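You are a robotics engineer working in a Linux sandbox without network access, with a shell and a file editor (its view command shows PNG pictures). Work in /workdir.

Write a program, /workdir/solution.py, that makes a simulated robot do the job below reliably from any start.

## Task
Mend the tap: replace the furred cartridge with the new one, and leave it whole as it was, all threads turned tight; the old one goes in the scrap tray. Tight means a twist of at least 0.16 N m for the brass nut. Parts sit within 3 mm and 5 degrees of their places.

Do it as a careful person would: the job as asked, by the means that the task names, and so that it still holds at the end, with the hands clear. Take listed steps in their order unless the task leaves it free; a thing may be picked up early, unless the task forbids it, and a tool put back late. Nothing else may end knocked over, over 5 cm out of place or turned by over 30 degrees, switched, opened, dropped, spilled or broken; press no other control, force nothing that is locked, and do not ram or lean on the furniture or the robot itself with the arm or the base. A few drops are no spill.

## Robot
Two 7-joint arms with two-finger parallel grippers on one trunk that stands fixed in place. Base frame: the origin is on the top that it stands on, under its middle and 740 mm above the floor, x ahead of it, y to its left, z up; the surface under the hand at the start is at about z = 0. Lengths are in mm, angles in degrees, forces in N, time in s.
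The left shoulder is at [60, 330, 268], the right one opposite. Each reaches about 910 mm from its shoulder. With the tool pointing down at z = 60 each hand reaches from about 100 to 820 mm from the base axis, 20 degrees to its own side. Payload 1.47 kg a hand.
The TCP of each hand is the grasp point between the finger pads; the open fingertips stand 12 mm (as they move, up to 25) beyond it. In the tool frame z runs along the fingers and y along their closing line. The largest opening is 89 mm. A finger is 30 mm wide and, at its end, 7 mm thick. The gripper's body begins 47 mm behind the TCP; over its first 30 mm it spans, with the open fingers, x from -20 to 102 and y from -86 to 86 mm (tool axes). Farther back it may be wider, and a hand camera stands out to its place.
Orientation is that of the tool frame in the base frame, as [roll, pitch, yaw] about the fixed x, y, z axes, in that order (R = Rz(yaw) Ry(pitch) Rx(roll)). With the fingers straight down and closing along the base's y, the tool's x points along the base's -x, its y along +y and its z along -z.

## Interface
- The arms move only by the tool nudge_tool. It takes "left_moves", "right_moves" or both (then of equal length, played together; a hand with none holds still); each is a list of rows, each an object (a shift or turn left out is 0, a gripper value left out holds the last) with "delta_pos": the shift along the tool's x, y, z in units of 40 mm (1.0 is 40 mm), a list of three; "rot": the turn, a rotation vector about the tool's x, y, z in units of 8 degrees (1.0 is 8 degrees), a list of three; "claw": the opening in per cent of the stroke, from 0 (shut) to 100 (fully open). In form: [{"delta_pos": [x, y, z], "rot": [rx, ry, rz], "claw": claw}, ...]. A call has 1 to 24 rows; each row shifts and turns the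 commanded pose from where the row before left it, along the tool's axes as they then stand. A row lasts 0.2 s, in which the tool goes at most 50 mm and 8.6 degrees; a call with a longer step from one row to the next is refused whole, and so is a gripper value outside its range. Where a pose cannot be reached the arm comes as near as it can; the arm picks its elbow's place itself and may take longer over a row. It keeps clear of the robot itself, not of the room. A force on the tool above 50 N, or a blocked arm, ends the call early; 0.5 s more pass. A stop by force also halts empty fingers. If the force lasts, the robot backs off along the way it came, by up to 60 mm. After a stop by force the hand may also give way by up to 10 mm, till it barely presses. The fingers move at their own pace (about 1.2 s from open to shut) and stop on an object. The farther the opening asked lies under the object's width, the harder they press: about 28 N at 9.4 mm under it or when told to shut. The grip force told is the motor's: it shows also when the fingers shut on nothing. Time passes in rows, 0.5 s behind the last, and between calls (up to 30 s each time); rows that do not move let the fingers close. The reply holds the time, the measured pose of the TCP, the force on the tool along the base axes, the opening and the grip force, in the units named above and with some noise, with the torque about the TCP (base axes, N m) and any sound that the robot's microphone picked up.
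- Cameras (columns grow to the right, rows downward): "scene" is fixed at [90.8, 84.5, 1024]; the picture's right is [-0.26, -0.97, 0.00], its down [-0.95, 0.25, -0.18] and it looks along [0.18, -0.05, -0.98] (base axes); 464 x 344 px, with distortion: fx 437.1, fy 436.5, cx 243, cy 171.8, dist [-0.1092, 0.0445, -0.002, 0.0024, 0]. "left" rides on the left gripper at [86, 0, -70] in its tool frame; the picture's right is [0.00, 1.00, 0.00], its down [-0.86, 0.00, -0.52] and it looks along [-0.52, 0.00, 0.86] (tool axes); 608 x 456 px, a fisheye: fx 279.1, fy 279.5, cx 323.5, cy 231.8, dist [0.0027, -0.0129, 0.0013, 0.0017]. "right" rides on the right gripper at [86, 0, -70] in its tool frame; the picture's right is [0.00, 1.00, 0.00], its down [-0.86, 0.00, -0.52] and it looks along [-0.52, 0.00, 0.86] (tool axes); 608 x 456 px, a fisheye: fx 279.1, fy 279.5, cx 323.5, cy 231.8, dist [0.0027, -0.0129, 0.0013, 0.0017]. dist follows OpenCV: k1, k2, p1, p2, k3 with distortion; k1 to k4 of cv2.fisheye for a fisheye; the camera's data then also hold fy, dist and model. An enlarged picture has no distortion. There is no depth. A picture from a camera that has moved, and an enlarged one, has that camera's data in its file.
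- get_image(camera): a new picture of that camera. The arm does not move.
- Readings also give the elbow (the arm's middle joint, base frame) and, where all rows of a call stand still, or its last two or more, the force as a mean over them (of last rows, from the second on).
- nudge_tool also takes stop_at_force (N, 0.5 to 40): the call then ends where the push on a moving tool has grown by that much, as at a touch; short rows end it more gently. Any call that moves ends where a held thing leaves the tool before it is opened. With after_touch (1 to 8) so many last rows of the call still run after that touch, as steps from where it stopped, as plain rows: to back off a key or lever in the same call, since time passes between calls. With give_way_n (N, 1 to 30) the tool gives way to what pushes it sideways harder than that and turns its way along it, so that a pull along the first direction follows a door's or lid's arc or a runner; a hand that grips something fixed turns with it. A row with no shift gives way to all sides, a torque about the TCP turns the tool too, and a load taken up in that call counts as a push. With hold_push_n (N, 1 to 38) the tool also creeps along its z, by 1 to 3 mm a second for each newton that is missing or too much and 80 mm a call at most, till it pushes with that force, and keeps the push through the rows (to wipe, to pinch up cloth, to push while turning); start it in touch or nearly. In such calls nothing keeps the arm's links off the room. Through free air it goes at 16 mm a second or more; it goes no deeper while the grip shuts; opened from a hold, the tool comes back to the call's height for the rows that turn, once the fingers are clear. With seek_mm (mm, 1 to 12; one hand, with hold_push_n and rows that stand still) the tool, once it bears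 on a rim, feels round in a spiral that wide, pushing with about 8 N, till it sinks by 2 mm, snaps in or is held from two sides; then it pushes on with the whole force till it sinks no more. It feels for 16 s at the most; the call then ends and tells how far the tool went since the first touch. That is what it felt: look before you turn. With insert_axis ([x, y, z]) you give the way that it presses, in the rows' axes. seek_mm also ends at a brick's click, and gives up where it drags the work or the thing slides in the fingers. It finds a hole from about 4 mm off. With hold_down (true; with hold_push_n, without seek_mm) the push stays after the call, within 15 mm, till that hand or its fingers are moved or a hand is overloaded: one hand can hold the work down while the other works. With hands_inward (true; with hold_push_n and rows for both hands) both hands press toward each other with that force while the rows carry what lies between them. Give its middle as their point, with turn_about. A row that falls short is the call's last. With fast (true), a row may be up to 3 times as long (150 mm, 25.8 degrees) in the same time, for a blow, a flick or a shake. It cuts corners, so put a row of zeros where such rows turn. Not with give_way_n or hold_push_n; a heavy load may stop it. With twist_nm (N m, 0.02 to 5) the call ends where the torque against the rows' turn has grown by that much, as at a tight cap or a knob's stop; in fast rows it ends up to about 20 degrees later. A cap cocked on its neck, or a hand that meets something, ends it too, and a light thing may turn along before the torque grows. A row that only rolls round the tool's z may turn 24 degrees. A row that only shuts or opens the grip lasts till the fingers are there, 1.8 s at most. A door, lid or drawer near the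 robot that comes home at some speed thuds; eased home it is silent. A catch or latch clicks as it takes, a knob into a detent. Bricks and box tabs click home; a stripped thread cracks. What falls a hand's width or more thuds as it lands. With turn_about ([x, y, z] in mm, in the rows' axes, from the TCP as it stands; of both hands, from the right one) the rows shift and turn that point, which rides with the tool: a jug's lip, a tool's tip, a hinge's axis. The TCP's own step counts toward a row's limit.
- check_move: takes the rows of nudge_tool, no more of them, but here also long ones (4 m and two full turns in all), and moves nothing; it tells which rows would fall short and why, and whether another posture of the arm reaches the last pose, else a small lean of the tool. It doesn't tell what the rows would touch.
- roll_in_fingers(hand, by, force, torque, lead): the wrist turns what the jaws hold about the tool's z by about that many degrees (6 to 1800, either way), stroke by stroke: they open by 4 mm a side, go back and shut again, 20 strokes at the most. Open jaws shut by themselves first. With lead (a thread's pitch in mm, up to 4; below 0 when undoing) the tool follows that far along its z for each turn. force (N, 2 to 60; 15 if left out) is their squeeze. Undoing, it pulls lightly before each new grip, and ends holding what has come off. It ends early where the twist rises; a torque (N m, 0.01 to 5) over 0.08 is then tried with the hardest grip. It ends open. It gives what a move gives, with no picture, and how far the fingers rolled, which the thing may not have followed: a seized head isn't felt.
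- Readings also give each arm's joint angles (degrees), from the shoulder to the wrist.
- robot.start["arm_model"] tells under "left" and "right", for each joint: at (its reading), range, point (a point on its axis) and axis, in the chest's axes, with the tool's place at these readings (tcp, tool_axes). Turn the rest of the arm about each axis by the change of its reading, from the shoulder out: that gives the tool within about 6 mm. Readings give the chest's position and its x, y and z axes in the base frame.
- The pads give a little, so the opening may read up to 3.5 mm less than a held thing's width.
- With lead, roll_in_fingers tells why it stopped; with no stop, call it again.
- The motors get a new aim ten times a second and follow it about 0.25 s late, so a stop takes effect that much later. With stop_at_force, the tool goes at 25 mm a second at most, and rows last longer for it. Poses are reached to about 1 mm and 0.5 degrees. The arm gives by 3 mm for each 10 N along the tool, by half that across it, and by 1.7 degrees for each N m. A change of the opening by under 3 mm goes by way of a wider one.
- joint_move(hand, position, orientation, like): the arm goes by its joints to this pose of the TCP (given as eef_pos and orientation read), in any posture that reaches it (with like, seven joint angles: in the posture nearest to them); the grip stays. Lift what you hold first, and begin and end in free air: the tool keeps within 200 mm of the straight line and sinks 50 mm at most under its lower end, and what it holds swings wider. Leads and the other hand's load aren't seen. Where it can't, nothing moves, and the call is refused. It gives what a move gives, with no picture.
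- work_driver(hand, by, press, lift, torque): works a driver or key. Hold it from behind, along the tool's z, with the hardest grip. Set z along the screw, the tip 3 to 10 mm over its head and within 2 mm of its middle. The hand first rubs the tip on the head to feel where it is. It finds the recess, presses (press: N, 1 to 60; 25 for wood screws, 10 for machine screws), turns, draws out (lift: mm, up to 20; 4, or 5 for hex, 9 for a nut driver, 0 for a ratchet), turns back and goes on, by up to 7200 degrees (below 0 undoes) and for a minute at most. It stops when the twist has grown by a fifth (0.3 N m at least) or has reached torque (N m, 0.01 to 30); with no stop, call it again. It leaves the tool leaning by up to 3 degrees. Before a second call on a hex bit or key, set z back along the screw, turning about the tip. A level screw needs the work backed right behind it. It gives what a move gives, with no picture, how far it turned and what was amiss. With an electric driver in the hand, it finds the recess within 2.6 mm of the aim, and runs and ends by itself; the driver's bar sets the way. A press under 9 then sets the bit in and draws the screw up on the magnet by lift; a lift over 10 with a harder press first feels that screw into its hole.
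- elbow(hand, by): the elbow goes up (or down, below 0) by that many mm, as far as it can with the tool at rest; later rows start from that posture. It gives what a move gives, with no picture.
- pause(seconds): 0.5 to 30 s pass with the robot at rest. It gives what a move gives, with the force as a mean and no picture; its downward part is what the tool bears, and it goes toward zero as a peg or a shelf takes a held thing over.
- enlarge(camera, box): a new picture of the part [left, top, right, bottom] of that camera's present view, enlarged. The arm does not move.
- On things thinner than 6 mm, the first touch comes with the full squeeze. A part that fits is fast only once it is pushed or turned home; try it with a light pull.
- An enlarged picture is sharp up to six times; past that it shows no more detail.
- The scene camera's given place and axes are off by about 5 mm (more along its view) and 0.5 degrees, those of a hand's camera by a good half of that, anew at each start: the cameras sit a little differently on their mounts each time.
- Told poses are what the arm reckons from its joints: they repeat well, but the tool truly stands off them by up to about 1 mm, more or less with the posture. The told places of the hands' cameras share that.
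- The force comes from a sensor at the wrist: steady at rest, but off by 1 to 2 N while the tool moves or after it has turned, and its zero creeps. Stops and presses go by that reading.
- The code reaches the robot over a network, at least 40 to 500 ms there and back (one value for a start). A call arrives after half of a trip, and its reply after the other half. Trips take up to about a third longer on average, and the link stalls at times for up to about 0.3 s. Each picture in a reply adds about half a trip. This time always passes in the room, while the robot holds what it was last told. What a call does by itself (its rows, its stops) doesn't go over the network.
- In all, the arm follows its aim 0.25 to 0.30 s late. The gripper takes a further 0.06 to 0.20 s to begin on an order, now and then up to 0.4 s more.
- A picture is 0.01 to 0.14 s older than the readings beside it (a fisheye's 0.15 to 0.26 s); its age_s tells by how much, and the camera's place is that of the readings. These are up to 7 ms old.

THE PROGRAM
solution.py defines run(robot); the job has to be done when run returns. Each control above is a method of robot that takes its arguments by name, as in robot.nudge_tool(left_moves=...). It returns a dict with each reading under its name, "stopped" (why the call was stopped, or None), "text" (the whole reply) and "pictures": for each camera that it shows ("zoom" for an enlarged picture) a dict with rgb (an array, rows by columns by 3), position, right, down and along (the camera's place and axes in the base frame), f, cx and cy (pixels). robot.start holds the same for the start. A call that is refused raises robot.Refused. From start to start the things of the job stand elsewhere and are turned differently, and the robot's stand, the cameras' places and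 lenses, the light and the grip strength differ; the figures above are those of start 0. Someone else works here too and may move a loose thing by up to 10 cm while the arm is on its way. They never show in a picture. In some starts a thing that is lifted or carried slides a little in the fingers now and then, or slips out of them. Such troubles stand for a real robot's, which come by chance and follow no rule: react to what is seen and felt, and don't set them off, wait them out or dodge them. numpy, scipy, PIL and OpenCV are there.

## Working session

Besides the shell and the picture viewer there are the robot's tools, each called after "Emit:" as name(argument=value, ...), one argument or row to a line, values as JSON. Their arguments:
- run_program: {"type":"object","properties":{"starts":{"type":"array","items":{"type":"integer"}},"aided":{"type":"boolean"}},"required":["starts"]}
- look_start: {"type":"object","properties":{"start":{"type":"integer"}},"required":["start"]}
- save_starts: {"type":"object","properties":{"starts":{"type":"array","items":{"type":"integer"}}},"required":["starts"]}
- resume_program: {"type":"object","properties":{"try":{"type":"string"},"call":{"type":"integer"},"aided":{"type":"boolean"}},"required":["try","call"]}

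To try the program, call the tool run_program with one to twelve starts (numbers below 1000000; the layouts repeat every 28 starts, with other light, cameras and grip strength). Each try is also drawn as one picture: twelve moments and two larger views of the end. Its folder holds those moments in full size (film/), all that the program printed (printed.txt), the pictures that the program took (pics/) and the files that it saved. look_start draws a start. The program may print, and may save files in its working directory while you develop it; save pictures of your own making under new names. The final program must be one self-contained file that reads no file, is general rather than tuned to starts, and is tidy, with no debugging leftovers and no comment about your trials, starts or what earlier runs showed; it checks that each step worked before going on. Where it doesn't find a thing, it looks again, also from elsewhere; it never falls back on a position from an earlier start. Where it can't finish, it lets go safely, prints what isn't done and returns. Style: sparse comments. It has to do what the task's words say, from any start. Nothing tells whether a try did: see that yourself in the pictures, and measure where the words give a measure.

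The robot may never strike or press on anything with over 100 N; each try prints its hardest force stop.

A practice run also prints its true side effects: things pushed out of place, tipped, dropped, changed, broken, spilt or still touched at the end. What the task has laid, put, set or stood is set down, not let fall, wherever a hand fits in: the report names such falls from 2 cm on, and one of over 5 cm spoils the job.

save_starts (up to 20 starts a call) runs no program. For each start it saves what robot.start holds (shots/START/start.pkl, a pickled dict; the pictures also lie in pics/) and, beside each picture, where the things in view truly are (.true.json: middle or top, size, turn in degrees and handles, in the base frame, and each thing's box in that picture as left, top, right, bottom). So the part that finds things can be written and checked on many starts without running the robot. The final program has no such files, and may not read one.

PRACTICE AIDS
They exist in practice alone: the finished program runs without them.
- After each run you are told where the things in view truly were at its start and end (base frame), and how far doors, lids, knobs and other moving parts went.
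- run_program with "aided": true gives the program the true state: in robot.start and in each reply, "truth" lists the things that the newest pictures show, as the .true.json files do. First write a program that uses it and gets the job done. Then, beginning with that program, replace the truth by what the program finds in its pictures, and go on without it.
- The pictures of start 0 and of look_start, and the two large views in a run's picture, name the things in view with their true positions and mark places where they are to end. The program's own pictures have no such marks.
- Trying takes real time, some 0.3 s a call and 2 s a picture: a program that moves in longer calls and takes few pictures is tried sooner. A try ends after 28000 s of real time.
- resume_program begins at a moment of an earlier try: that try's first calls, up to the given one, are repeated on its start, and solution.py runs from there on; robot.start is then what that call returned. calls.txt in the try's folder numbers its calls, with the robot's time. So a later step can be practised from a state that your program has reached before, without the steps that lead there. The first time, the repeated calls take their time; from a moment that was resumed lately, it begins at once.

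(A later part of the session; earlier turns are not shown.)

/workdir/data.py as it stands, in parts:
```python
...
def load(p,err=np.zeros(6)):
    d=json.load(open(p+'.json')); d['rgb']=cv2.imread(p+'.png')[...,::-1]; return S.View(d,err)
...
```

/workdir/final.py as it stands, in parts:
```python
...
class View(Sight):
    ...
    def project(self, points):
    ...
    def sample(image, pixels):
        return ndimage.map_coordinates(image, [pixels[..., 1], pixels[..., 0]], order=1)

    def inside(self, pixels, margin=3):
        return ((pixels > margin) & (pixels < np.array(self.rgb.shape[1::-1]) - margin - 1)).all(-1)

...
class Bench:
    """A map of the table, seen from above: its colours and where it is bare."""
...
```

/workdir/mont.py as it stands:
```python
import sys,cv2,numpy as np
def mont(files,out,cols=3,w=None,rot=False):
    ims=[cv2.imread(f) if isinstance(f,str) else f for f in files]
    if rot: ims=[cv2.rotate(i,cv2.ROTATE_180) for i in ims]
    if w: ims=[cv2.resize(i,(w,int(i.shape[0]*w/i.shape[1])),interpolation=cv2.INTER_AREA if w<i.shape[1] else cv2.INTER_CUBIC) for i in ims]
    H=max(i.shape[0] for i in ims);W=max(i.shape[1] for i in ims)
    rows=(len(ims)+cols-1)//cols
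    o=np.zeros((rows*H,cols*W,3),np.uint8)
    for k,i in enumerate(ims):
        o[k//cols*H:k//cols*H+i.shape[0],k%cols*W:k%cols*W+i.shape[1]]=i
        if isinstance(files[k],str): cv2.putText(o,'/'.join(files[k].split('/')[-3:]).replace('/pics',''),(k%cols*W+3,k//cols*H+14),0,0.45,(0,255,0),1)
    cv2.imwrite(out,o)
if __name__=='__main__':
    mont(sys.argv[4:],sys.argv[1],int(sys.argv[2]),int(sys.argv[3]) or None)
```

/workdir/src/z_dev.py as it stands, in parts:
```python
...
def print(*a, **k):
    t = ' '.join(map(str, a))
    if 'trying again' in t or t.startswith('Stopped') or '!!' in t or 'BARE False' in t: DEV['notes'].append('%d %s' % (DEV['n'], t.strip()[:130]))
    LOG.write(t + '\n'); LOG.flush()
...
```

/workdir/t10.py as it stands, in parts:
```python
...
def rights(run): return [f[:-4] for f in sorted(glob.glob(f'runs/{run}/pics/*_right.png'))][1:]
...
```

```bash
cd /workdir && ls runs/035_start199 runs/035_start199/film && cat show.sh && wc -l runs/035_start199/calls.txt && sed -n 222,290p runs/035_start199/calls.txt | cut -c1-330
```

```text
runs/035_start199:
calls.txt
film
film.png
pics
printed.txt
solution.py

runs/035_start199/film:
00_0s.png
01_28s.png
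02_52s.png
03_89s.png
04_116s.png
05_147s.png
06_184s.png
07_238s.png
08_299s.png
09_400s.png
10_498s.png
11_594s.png
# show.sh RUN from to
cut -c1-${W:-230} runs/$1/log.txt | awk '/^      fit/ && $NF<0.33 && !/lean 0.0/ {next} {print}' | sed 's/stopped in row \([0-9]*\) (right hand): FORCE.*/FSTOP \1/; s/  */ /g' | awk -v a=$2 -v b=$3 '/^ ?[0-9]+ [0-9.]+ [rl] /{n=$1} n>=a && n<=b && NF {print}'
288 runs/035_start199/calls.txt
222 500.1 s nudge_tool
223 502.6 s nudge_tool
224 502.9 s enlarge
225 505.6 s check_move
226 510.5 s nudge_tool
227 510.8 s enlarge
228 512.4 s nudge_tool
229 518.0 s nudge_tool
230 519.6 s nudge_tool
231 522.2 s nudge_tool
232 524.1 s nudge_tool
233 526.7 s nudge_tool
234 529.9 s nudge_tool
235 530.2 s get_image
236 530.7 s enlarge
237 534.4 s enlarge
238 537.4 s enlarge
239 543.1 s nudge_tool
240 543.4 s get_image
241 544.0 s enlarge
242 545.6 s enlarge
243 547.8 s enlarge
244 548.8 s check_move
245 552.0 s nudge_tool
246 553.0 s nudge_tool
247 554.0 s nudge_tool
248 554.3 s check_move
249 555.7 s nudge_tool
250 556.8 s nudge_tool
251 557.8 s nudge_tool
252 558.1 s check_move
253 559.5 s nudge_tool
254 560.5 s nudge_tool
255 561.5 s nudge_tool
256 561.9 s check_move
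257 563.3 s nudge_tool
258 564.3 s nudge_tool
259 565.3 s nudge_tool
260 565.6 s check_move
261 567.1 s nudge_tool
262 568.1 s nudge_tool
263 569.1 s nudge_tool
264 569.4 s check_move
265 570.9 s nudge_tool
266 571.9 s nudge_tool
267 573.0 s nudge_tool
268 573.2 s check_move
269 574.8 s nudge_tool
270 575.8 s nudge_tool
271 576.8 s nudge_tool
272 577.1 s check_move
273 578.6 s nudge_tool
274 579.6 s nudge_tool
275 580.6 s nudge_tool
276 580.9 s check_move
277 582.4 s nudge_tool
278 583.4 s nudge_tool
279 584.5 s nudge_tool
280 584.8 s check_move
281 586.2 s nudge_tool
282 587.2 s nudge_tool
283 588.3 s nudge_tool
284 588.6 s check_move
285 590.0 s nudge_tool
286 591.0 s nudge_tool
287 592.1 s nudge_tool
288 593.7 s nudge_tool
```

View /workdir/runs/035_start199/film.png

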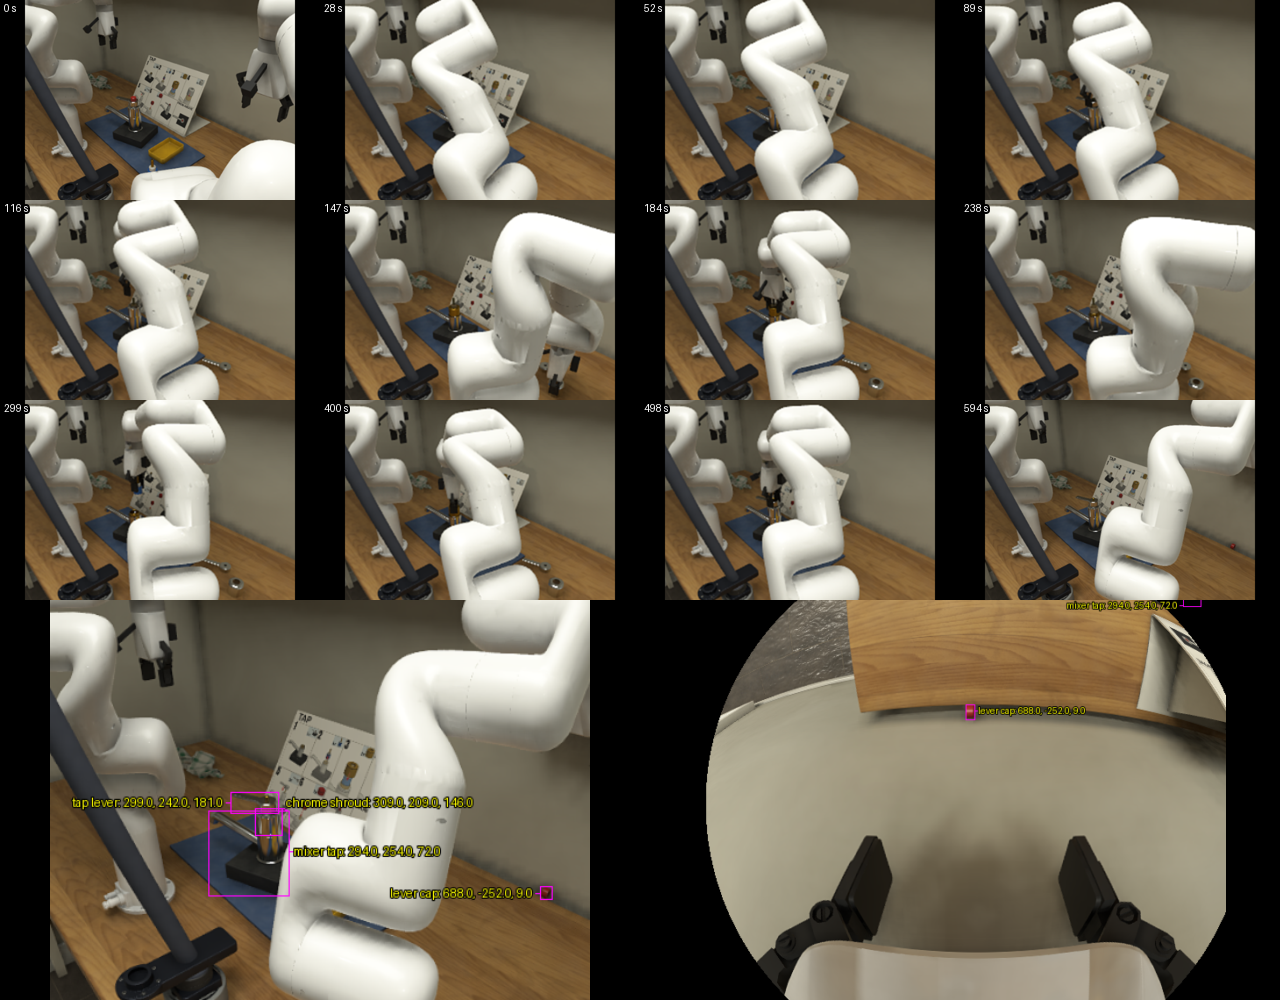

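```bash
cd /workdir && cat t22.py && cat data.py && cat ed.py && ls runs/035_start199/pics | tail -30 && cat src/z_dev.py src/z_drop.py
```

```text
from t12 import *
ims=[]
for d in sorted(glob.glob('runs/034_*')):
    try: j=job(d)
    except Exception as e: print(d,e); continue
    import pickle
    b=j.bench
    if S.NEW not in j.where:
        log=open(d+'/log.txt').read(); m=re.findall(r'fit n=\d+ pos \[ *(\S+) +(\S+) +(\S+) *\] lean (\S+) yaw (\S+) match', log.split('## search new')[1].split('##')[0])[0]
        j.where[S.NEW]=S.upright([float(m[0]),float(m[1]),float(m[2])]); b.mark_unknown(j.blocks())
    out=[]
    for part in (S.CAP,S.LEVER,S.SHROUD,S.NUT):
        pl=j.free_places(cloud(part,[]),part)[0]; j.where[part]=pl@part.rest(0); out.append((pl.pos[:2].round().tolist(),round(pl.yaw-j.tap.yaw)))
    print(d,out)
    im = np.full((*b.SIZE, 3), 220, np.uint8); im[b.level == 8] = (200, 150, 100); im[b.unknown_room == 0] = (80, 80, 80)
    im[np.any([k.distance(b.cells) < 0 for k in j.blocks()], 0)] = (0, 0, 200)
    im=cv2.resize(im,None,fx=2,fy=2,interpolation=cv2.INTER_NEAREST)
    for part in (S.CAP,S.LEVER,S.SHROUD,S.NUT):
        a,e=b.index(j.tap.pos),b.index(j.where[part](part.middle)); cv2.line(im,(2*int(a[1]),2*int(a[0])),(2*int(e[1]),2*int(e[0])),(0,160,0))
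    ims.append(im[::-1,::-1][60:,60:-40])
mont(ims,'v/a.png',4)
"""Offline data: the zoom pictures of earlier runs with the poses that were fitted in them."""
import re, glob, os, json, numpy as np, cv2
import final as S
PARTS={p.name:p for p in (S.OLD,S.NEW,S.NUT,S.SHROUD,S.LEVER,S.CAP)}
def vec(t): return np.array([float(x) for x in t.split()])
def load(p,err=np.zeros(6)):
    d=json.load(open(p+'.json')); d['rgb']=cv2.imread(p+'.png')[...,::-1]; return S.View(d,err)
def zooms(d):
    calls=[int(l.split()[0]) for l in open(d+'/calls.txt') if 'enlarge' in l]
    return dict(zip(calls,[f[:-4] for f in sorted(glob.glob(d+'/pics/*_zoom.png'))]))
def seen(d):
    """(kind, picture, mount error, part name, pose of the best fit, match, line)"""
    z=zooms(d); err=np.zeros(6); fits=[]; out=[]
    for l in open(d+'/log.txt'):
        m=re.search(r'CAL \[(.*?)\]',l)
        if m: err=vec(m[1])
        m=re.search(r'fit n=(\d+) pos \[(.*?)\] lean (\S+) yaw (\S+) match (\S+)',l)
        if m:
            if fits and fits[-1][0]!=int(m[1]): fits=[]
            fits.append((int(m[1]),vec(m[2]),float(m[3]),float(m[4]),float(m[5])))
        m=re.search(r'(SEEN|HELD) (furred cartridge|new cartridge|nut|shroud|lever|cap) ',l)
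        if m and fits:
            n,pos,lean,yaw,match=max(fits,key=lambda f:f[4])
            if n in z and (lean<8 or lean>172):
                out.append((m[1],z[n],err,m[2],S.Pose(pos,S.turn(S.UP*yaw)@S.turn(S.X*180*(lean>90))),match,l.strip()))
    return out
def overlay(v,stack,pose,text=''):
    im=v.rgb[...,::-1].copy(); _,px,n=v.outline(stack,pose); g,w=v.nearest_edges(px,n,2)
    for p,gg,ww in zip(px,g,w): cv2.circle(im,tuple(int(c) for c in np.rint(p*8)),12,(0,255,0) if ww>.5 and abs(gg)<1.2 else (255,0,255),-1,cv2.LINE_AA,3)
    cv2.putText(im,text,(3,24),0,.8,(0,255,255),2); return im
def ray(v,px,z):
    d=v.camera.rot@np.r_[(np.array(px)-v.centre)/v.focal,1]; return v.camera.pos+d*(z-v.camera.pos[2])/d[2]
def sub(f, a, b, n=1):
    s=open('src/'+f).read(); assert s.count(a)>=1, (f,a); assert n!=1 or s.count(a)==1, (f,a,s.count(a)); open('src/'+f,'w').write(s.replace(a,b))
def block(f, a, b, new):
    s=open('src/'+f).read(); i=s.index(a); j=s.index(b,i+1) if b else len(s); open('src/'+f,'w').write(s[:i]+new+s[j:])
240_zoom.json
240_zoom.png
248_zoom.json
248_zoom.png
251_zoom.json
251_zoom.png
257_zoom.json
257_zoom.png
258_zoom.json
258_zoom.png
266_zoom.json
266_zoom.png
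269_zoom.json
269_zoom.png
278_right.json
278_right.png
279_zoom.json
279_zoom.png
280_zoom.json
280_zoom.png
281_zoom.json
281_zoom.png
283_right.json
283_right.png
284_zoom.json
284_zoom.png
285_zoom.json
285_zoom.png
286_zoom.json
286_zoom.png


# ---- development logging ----
import os, time, traceback
np.set_printoptions(precision=2, suppress=True, linewidth=200)
_print = print
def print(*a, **k):
    t = ' '.join(map(str, a))
    if 'trying again' in t or t.startswith('Stopped') or '!!' in t or 'BARE False' in t: DEV['notes'].append('%d %s' % (DEV['n'], t.strip()[:130]))
    LOG.write(t + '\n'); LOG.flush()
LOG = open('log.txt', 'w')
DEV = dict(notes=[], truth={}, clock=0, n=0, depth=0, last={})
NAMES = {'cap': 'lever cap', 'lever': 'tap lever', 'shroud': 'chrome shroud', 'nut': 'brass nut'}
def _true(part):
    t = DEV['truth'].get(NAMES.get(part.name, part.name))
    return 'true %s yaw %s tilt %s @%.0f' % (t['centre'], t['yaw'], t['tilt'], t['at']) if t else ''
class Spy:
    def __init__(s, r): s.r, s.start, s.Refused = r, r.start, r.Refused
    def __getattr__(s, name):
        def call(**k):
            r = getattr(s.r, name)(**k); DEV['n'] += 1; DEV['clock'] = r.get('clock', DEV['clock'])
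            for t in r.get('truth') or []:
                if 'centre' in t:
                    o = DEV['truth'].get(t['name'])
                    if o and np.linalg.norm(np.subtract(o['centre'], t['centre'])) > 6 and t['name'] != DEV.get('held'): print('      !! moved', t['name'], o['centre'], t['centre'], t['tilt'])
                    DEV['truth'][t['name']] = dict(t, at=DEV['clock'])
            if name == 'check_move' and 'short' in r['text']: print('      check:', r['text'][:140])
            return r
        return call
def _wrap(cls, name, after=None, before=None):
    f = getattr(cls, name)
    def g(self, *a, **k):
        if before: before(self, *a, **k)
        r = f(self, *a, **k)
        if after: after(self, r, *a, **k)
        return r
    setattr(cls, name, g)
_read = Hand.read
def _rd(s, r):
    _read(s, r)
    if not hasattr(s, 'aim'): return
    extra = [l[:230] for l in r['text'].split('\n') if not l.startswith(('left_', 'right_', 'chest', 'clock', 'right joints', 'left joints'))]
    print('%3d %6.1f %s' % (DEV['n'], r['clock'], s.side[0]), s.pose.pos, 'e', s.pose.pos - s.aim.pos, 'yaw %.1f lean %.1f' % (s.pose.yaw, 180 - s.pose.lean), 'F', s.force, 'M', s.moment, 'w', s.width, 'J7 %d' % s.wrist, ' | '.join(extra).replace('the force on the tool changed by as much as was asked; the commanded pose now lies on', 'FORCE')[:260])
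Hand.read = _rd
def _fit(v, r, stack, *a, **k):
    if DEV['depth']: return
    print('      fit n=%d pos %s lean %.1f yaw %.1f match %.2f' % (DEV['n'], r.pose.pos, r.pose.lean, r.pose.yaw, r.match))
    key = DEV['n']; im, best = DEV['last'].get(key, (None, -1))
    if r.match <= best: return
    DEV['last'] = {key: (None, r.match)}
    v = v.views[0]; im = v.rgb[..., ::-1].copy(); _, px, n = v.outline(stack, r.pose); g, w = v.nearest_edges(px, n, 2)
    for p, gg, ww in zip(px, g, w): cv2.circle(im, tuple(int(c) for c in np.rint(p * 8)), 12, (0, 255, 0) if ww > .5 and abs(gg) < 1.2 else (255, 0, 255), -1, cv2.LINE_AA, 3)
    cv2.putText(im, '%d %s %.2f' % (key, DEV.get('step', ''), r.match), (3, 24), 0, .8, (0, 255, 255), 2)
    cv2.imwrite('fit_%03d.jpg' % key, im)
_wrap(Sight, 'fit', _fit)
def _in(*a, **k): DEV['depth'] += 1
def _out(v, r, stack, *a, **k): DEV['depth'] -= 1; _fit(v, r, stack)
_wrap(Sight, 'best_fit', _out, _in)
_wrap(Sight, 'measure', lambda v, r, part, *a, **k: _out(v, r, part.stack), _in)
for _n in 'survey calibrate take park scrap mount tip_up turn_over align_lever find_tap_again search unscrew tighten let_go'.split():
    def _b(s, *a, _n=_n, **k):
        DEV['step'] = _n + ' ' + (a[0].name if a and isinstance(a[0], Part) else ''); print('##', DEV['step'], 'cpu %.0f' % time.process_time())
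    _wrap(Job, _n, before=_b)
_wrap(Job, 'calibrate', lambda s, r: print('   CAL', s.hand.mount_error, s.tap.pos, s.tap.yaw, _true(CAP)))
_wrap(Job, 'look_at', lambda s, r, part, pose, *a: print('   SEEN', part.name, r and r(part.middle), r and 'yaw %.1f lean %.1f' % (r.yaw, r.lean), _true(part)))
_wrap(Job, 'look_in_hand', lambda s, r: print('   HELD', s.part.name, r, s.held.pos, turn_of(s.held.rot @ down(0)), _true(s.part)))
_wrap(Job, 'examine', lambda s, r, part, v: print('   EXAMINED', part.name, len(r), s.where[part](part.middle), 'lean %.1f' % s.where[part].lean, part.slant(s.where[part]), _true(part), 'tray', s.tray.pos, '%.1f' % s.tray.yaw, _true(replace(part, name='scrap tray'))))
_wrap(Job, 'sight_tap', lambda s, r: print('   TAP', s.tap.pos, '%.1f' % s.tap.yaw))
_wrap(Job, 'sight_tray', lambda s, r: print('   TRAY', s.tray.pos, '%.1f' % s.tray.yaw, r))
_wrap(Job, 'is_bare', lambda s, r, *a: print('   BARE', r, a))
_wrap(Job, 'lower', lambda s, r, part, tool: print('   LOWER', part.name, r, s.hand.pose.pos - tool.pos))
_wrap(Job, 'grasp', lambda s, r, part, tool: DEV.update(held=NAMES.get(part.name, part.name)))
_wrap(Job, 'release', lambda s, r: DEV.update(held=None))
_run = run
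def run(robot):
    try: _run(Spy(robot))
    except Exception: print(traceback.format_exc()); DEV['notes'].append('CRASH ' + traceback.format_exc()[-400:])
    _print('\n'.join(DEV['notes'][-14:])); import resource; _print('END', DEV['n'], DEV['clock'], 'MB', resource.getrusage(resource.RUSAGE_SELF).ru_maxrss // 1024)
# dev: let go of the carried part at random moments, to exercise the recovery
import random
_play = Hand.play
RNG = random.Random(os.getpid() ^ time.time_ns())
DEV.update(drops=0, rate=1 / 130, max_drops=3)
def _pl(s, rows, **o):
    moving = [i for i, r in enumerate(rows) if np.linalg.norm(r.get('delta_pos', [0, 0, 0])) > .1]
    if s.loaded and s.side == 'right' and DEV['drops'] < DEV['max_drops']:
        for i in moving:
            if i >= 2 and RNG.random() < DEV['rate']:
                DEV['drops'] += 1; w = s.width
                if _play(s, rows[:i], **o): return True
                s.loaded = False
                _play(s, [dict(rows[i], claw=(w + 5) / .89)] + [{k: v for k, v in r.items() if k != 'claw'} for r in rows[i + 1:i + 2]])
                print('!! drop', DEV['step'], s.pose.pos)
                _play(s, [{'delta_pos': [0, 0, 0]}] * 2); _play(s, [{'claw': 0}])
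                s.aim, s.trust = s.pose, 0
                raise Retry('it slipped out of the fingers')
    return _play(s, rows, **o)
Hand.play = _pl
```

```bash
cd /workdir && cat t12.py; cat > t30.py <<'E'
import glob, numpy as np, cv2, json
from data import *
ims=[]
for d in sorted(glob.glob('runs/035_*')):
    ps=[p[:-4] for p in sorted(glob.glob(d+'/pics/*_right.png'))]
    vs=[load(p) for p in ps]
    vs=[v for v in vs if abs(v.told.pos[2]-430)<60 and abs(v.told.rot[2,2])>.9][:2]
    b=S.Bench(vs)
    rgb=np.zeros((*b.SIZE,3),np.uint8)
    for v in vs:
        px=v.project(b.cells); ok=v.inside(px)
        for k in range(3): rgb[...,2-k]=np.where(ok,v.sample(v.rgb[...,k].astype(float),px),rgb[...,2-k])
    im=np.full((*b.SIZE,3),80,np.uint8); im[b.level==0]=220; im[b.level==8]=(200,150,100)
    share=(b.level[:,50:200]==0).mean(1)
    print(d,[v.told.pos.round() for v in vs], np.round(share[160:],1))
    ims.append(np.vstack([rgb[::-1,::-1],im[::-1,::-1]]))
cv2.imwrite('v/a.png',np.vstack([np.hstack(ims[i:i+4]) for i in (0,4,8)]))
E
python3 t30.py
```

```text
from t10 import *
import os, re
class FakeHand:
    def reaches(s, p): return True
def job(d):
    run = d[5:]; R = rights(run); vs = [load(p) for p in R[:2]]
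    log = open(d + '/log.txt').read()
    m = re.search(r'CAL \[.*?\] \[ *(\S+) +(\S+) +\S+ *\] (\S+)', log)
    j = S.Job.__new__(S.Job); j.on_tap = [S.OLD, S.NUT, S.SHROUD, S.LEVER, S.CAP]; j.where = {}; j.strays = []; j.tried = []; j.doubtful = None; j.part = j.held = None
    j.bench = S.Bench(vs); j.tray = j.bench.tray(vs[1]) or j.bench.tray(vs[0]); j.place_tap(S.upright([float(m[1]), float(m[2]), 0], float(m[3])))
    m = re.search(r'SEEN new cartridge \[ *(\S+) +(\S+) +(\S+) *\] yaw (\S+) lean (\S+)', log)
    if m: j.where[S.NEW] = S.upright([float(m[1]), float(m[2]), 0], float(m[4])) @ S.NEW.rest(round(float(m[5]) / 90))
    j.bench.mark_unknown(j.blocks()); j.hand = FakeHand()
    return j
def turns_of(part, q):
    out = []; up, back = S.upright(40 * S.UP), S.upright(-60 * S.UP)
    for quarters in range(q, 0, -1):
        before, after = part.rest(quarters), part.rest(quarters - 1)
        first, second = (rest(part.core)[2] + 11 for rest in (before, after))
        pick = S.Pose(np.array([max(second, 25) - after(part.middle)[2], 0, max(first, 30.5)]), S.down(0) @ S.turn(-20 * S.Y))
        stand = after @ before.inverse() @ pick
        out += [pick, up @ stand, stand, stand @ back]
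    return out
def cloud(part, then):
    c = [p(S.hull(part.opening)) for p in (part.grip, *then)] + [[part.extent * r * S.toward(a) for a in range(0, 360, 30) for r in (.4, .9)]]
    return np.vstack(c)
if __name__ == '__main__':
    seen = set(); ims = []
    for d in sorted(glob.glob('runs/02[0-9]_*') + glob.glob('runs/03[0-9]_*'))[::-1]:
        st = d.split('start')[1]
        if st in seen or not os.path.exists(d + '/log.txt'): continue
        seen.add(st); j = job(d)
        for part in (S.CAP, S.LEVER, S.SHROUD, S.NUT):
            j.where[part] = j.free_places(cloud(part, []), part)[0] @ part.rest(0)
        print(d, [(p.name[:3], q, len(j.free_places(cloud(p, turns_of(p, q)), p))) for p, q in ((S.NEW, 1), (S.NUT, 2), (S.SHROUD, 2), (S.CAP, 2))], [j.where[p](p.middle)[:2].round().tolist() for p in (S.CAP, S.LEVER, S.SHROUD, S.NUT)])
        b = j.bench; im = np.full((*b.SIZE, 3), 220, np.uint8); im[b.level == 8] = (200, 150, 100); im[b.unknown_room == 0] = (80, 80, 80)
        im[np.any([k.distance(b.cells) < 0 for k in j.blocks()], 0)] = (0, 0, 200)
        im = np.ascontiguousarray(im)
        for pl in j.free_places(cloud(S.NEW, turns_of(S.NEW, 1)), S.NEW):
            a, e = b.index(pl.pos), b.index(pl(-60 * S.X)); cv2.line(im, (int(a[1]), int(a[0])), (int(e[1]), int(e[0])), (0, 160, 0)); cv2.circle(im, (int(a[1]), int(a[0])), 2, (0, 100, 0), -1)
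        ims.append(im[::-1, ::-1])
    mont(ims, 'v/a.png', 4)Traceback (most recent call last):
  File "/workdir/t30.py", line 8, in <module>
    b=S.Bench(vs)
  File "/workdir/final.py", line 704, in __init__
    warmth = colours[..., 0] - colours[..., 1]
             ~~~~~~~^^^^^^^^
IndexError: index 0 is out of bounds for axis 0 with size 0
```

View /workdir/v/a.png

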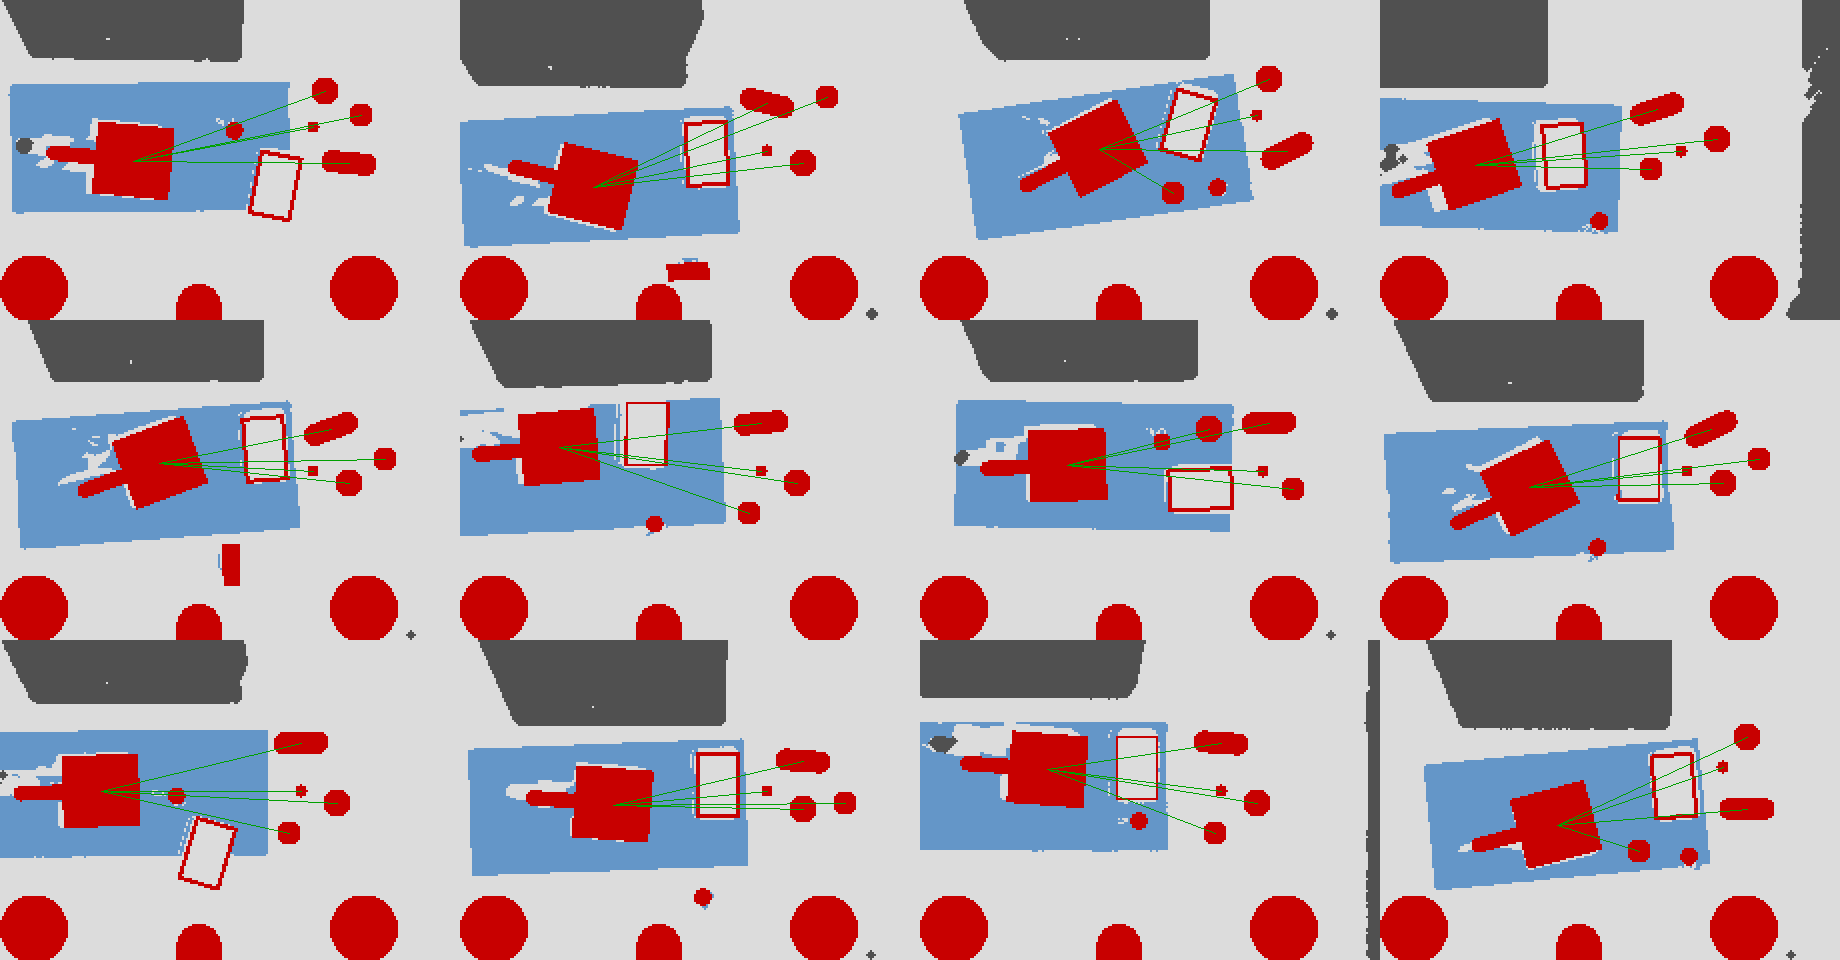

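```bash
cd /workdir && grep -n "def rights" -A8 t10.py; cat > t30.py <<'E'
import glob, numpy as np, cv2, json
from t10 import *
ims=[]
for d in sorted(glob.glob('runs/035_*')):
    vs=[load(p) for p in rights(d[5:])[:2]]
    b=S.Bench(vs)
    rgb=np.zeros((*b.SIZE,3),np.uint8)
    for v in vs:
        px=v.project(b.cells); ok=v.inside(px)
        for k in range(3): rgb[...,2-k]=np.where(ok,v.sample(v.rgb[...,k].astype(float),px),rgb[...,2-k])
    im=np.full((*b.SIZE,3),80,np.uint8); im[b.level==0]=220; im[b.level==8]=(200,150,100)
    share=(b.level[:,50:200]==0).mean(1)
    print(d,[v.told.pos.round() for v in vs], np.round(share[160:],1))
    ims.append(np.vstack([rgb[::-1,::-1],im[::-1,::-1]]))
cv2.imwrite('v/a.png',np.vstack([np.hstack(ims[i:i+4]) for i in (0,4,8)]))
E
python3 t30.py
```

```text
6:def rights(run): return [f[:-4] for f in sorted(glob.glob(f'runs/{run}/pics/*_right.png'))][1:]
7-def paint(b, v):
8-    lv = b.bare(v); px = v.project(b.cells + S.UP * 4)
9-    rgb = np.stack([v.sample(v.rgb[..., k].astype(float), px) for k in (2, 1, 0)], -1)
10-    o = rgb.copy(); o[np.isnan(lv)] = o[np.isnan(lv)] * .4 + np.array([150, 0, 150]); o[b.tinted(v, 'yellow', 4)] = (0, 255, 0)
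11-    return cv2.resize(o[::-1, ::-1].astype(np.uint8), None, fx=1.5, fy=1.5, interpolation=cv2.INTER_NEAREST)
12-if __name__ == '__main__':
13-    run = sys.argv[1]; R = rights(run); b = S.Bench([load(p) for p in R[:2]]); print('board', b.board, 'wood', b.wood)
14-    ims = []
runs/035_start196 [array([274.,  74., 496.]), array([ 275., -206.,  496.])] [0.5 0.5 0.5 0.5 0.5 0.5 0.5 0.5 0.5 0.5 0.5 0.5 0.5 0.5 0.5 0.5 0.5 0.6
 0.6 0.6 0.6 0.1 0.1 0.1 0.1 0.1 0.1 0.1 0.  0. ]
runs/035_start197 [array([274.,  75., 495.]), array([ 274., -204.,  495.])] [0.6 0.6 0.6 0.6 0.6 0.6 0.7 0.7 0.7 0.7 0.1 0.1 0.1 0.  0.  0.  0.  0.1
 0.1 0.1 0.1 0.1 0.1 0.1 0.1 0.1 0.  0.  0.1 0.1]
runs/035_start198 [array([275.,  74., 496.]), array([ 274., -206.,  495.])] [0.4 0.4 0.4 0.4 0.4 0.4 0.4 0.4 0.4 0.4 0.4 0.4 0.4 0.4 0.4 0.4 0.4 0.4
 0.4 0.4 0.4 0.4 0.4 0.1 0.  0.1 0.1 0.1 0.1 0.1]
runs/035_start199 [array([274.,  75., 496.]), array([ 274., -205.,  495.])] [0.8 0.8 0.8 0.9 0.9 1.  1.  0.6 0.1 0.  0.  0.  0.  0.  0.  0.  0.  0.
 0.  0.  0.  0.  0.  0.  0.  0.  0.  0.  0.  0. ]
runs/035_start200 [array([275.,  75., 496.]), array([ 274., -205.,  495.])] [0.5 0.5 0.5 0.5 0.5 0.5 0.5 0.5 0.5 0.5 0.5 0.5 0.5 0.5 0.5 0.5 0.5 0.5
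 0.5 0.5 0.5 0.5 0.5 0.5 0.  0.  0.1 0.1 0.1 0.1]
runs/035_start201 [array([274.,  75., 495.]), array([ 275., -205.,  496.])] [0.5 0.5 0.5 0.5 0.5 0.5 0.5 0.5 0.5 0.5 0.5 0.5 0.5 0.5 0.5 0.5 0.5 0.5
 0.5 0.5 0.5 0.6 0.6 0.3 0.  0.  0.1 0.1 0.1 0.1]
runs/035_start202 [array([274.,  74., 496.]), array([ 275., -205.,  496.])] [0.4 0.4 0.4 0.4 0.4 0.4 0.4 0.4 0.4 0.4 0.4 0.4 0.4 0.4 0.4 0.4 0.4 0.4
 0.4 0.4 0.4 0.4 0.5 0.2 0.  0.1 0.1 0.1 0.1 0.1]
runs/035_start203 [array([275.,  74., 496.]), array([ 275., -206.,  496.])] [0.4 0.5 0.5 0.5 0.5 0.5 0.5 0.5 0.1 0.1 0.  0.  0.  0.1 0.2 0.1 0.1 0.1
 0.1 0.1 0.1 0.1 0.1 0.1 0.1 0.1 0.1 0.1 0.1 0.1]
runs/035_start204 [array([276.,  76., 496.]), array([ 276., -205.,  496.])] [0.5 0.5 0.5 0.5 0.5 0.5 0.5 0.5 0.5 0.5 0.5 0.5 0.5 0.5 0.5 0.5 0.5 0.5
 0.5 0.6 0.6 0.6 0.1 0.  0.1 0.1 0.1 0.1 0.1 0.1]
runs/035_start205 [array([276.,  74., 496.]), array([ 276., -206.,  496.])] [0.5 0.5 0.5 0.5 0.5 0.5 0.5 0.5 0.5 0.1 0.1 0.1 0.  0.  0.  0.1 0.2 0.1
 0.1 0.1 0.1 0.1 0.1 0.1 0.1 0.1 0.1 0.1 0.1 0.1]
runs/035_start206 [array([274.,  75., 496.]), array([ 274., -205.,  495.])] [0.6 0.6 0.6 0.6 0.6 0.6 0.6 0.6 0.6 0.6 0.6 0.6 0.6 0.6 0.6 0.5 0.5 0.5
 0.5 0.5 0.5 0.5 0.6 0.4 0.1 0.1 0.1 0.1 0.1 0.1]
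runs/035_start207 [array([276.,  75., 496.]), array([ 275., -205.,  495.])] [0.4 0.4 0.4 0.4 0.4 0.4 0.4 0.4 0.4 0.4 0.5 0.5 0.1 0.1 0.1 0.1 0.  0.
 0.  0.1 0.1 0.1 0.1 0.1 0.1 0.1 0.1 0.1 0.1 0.1]
```

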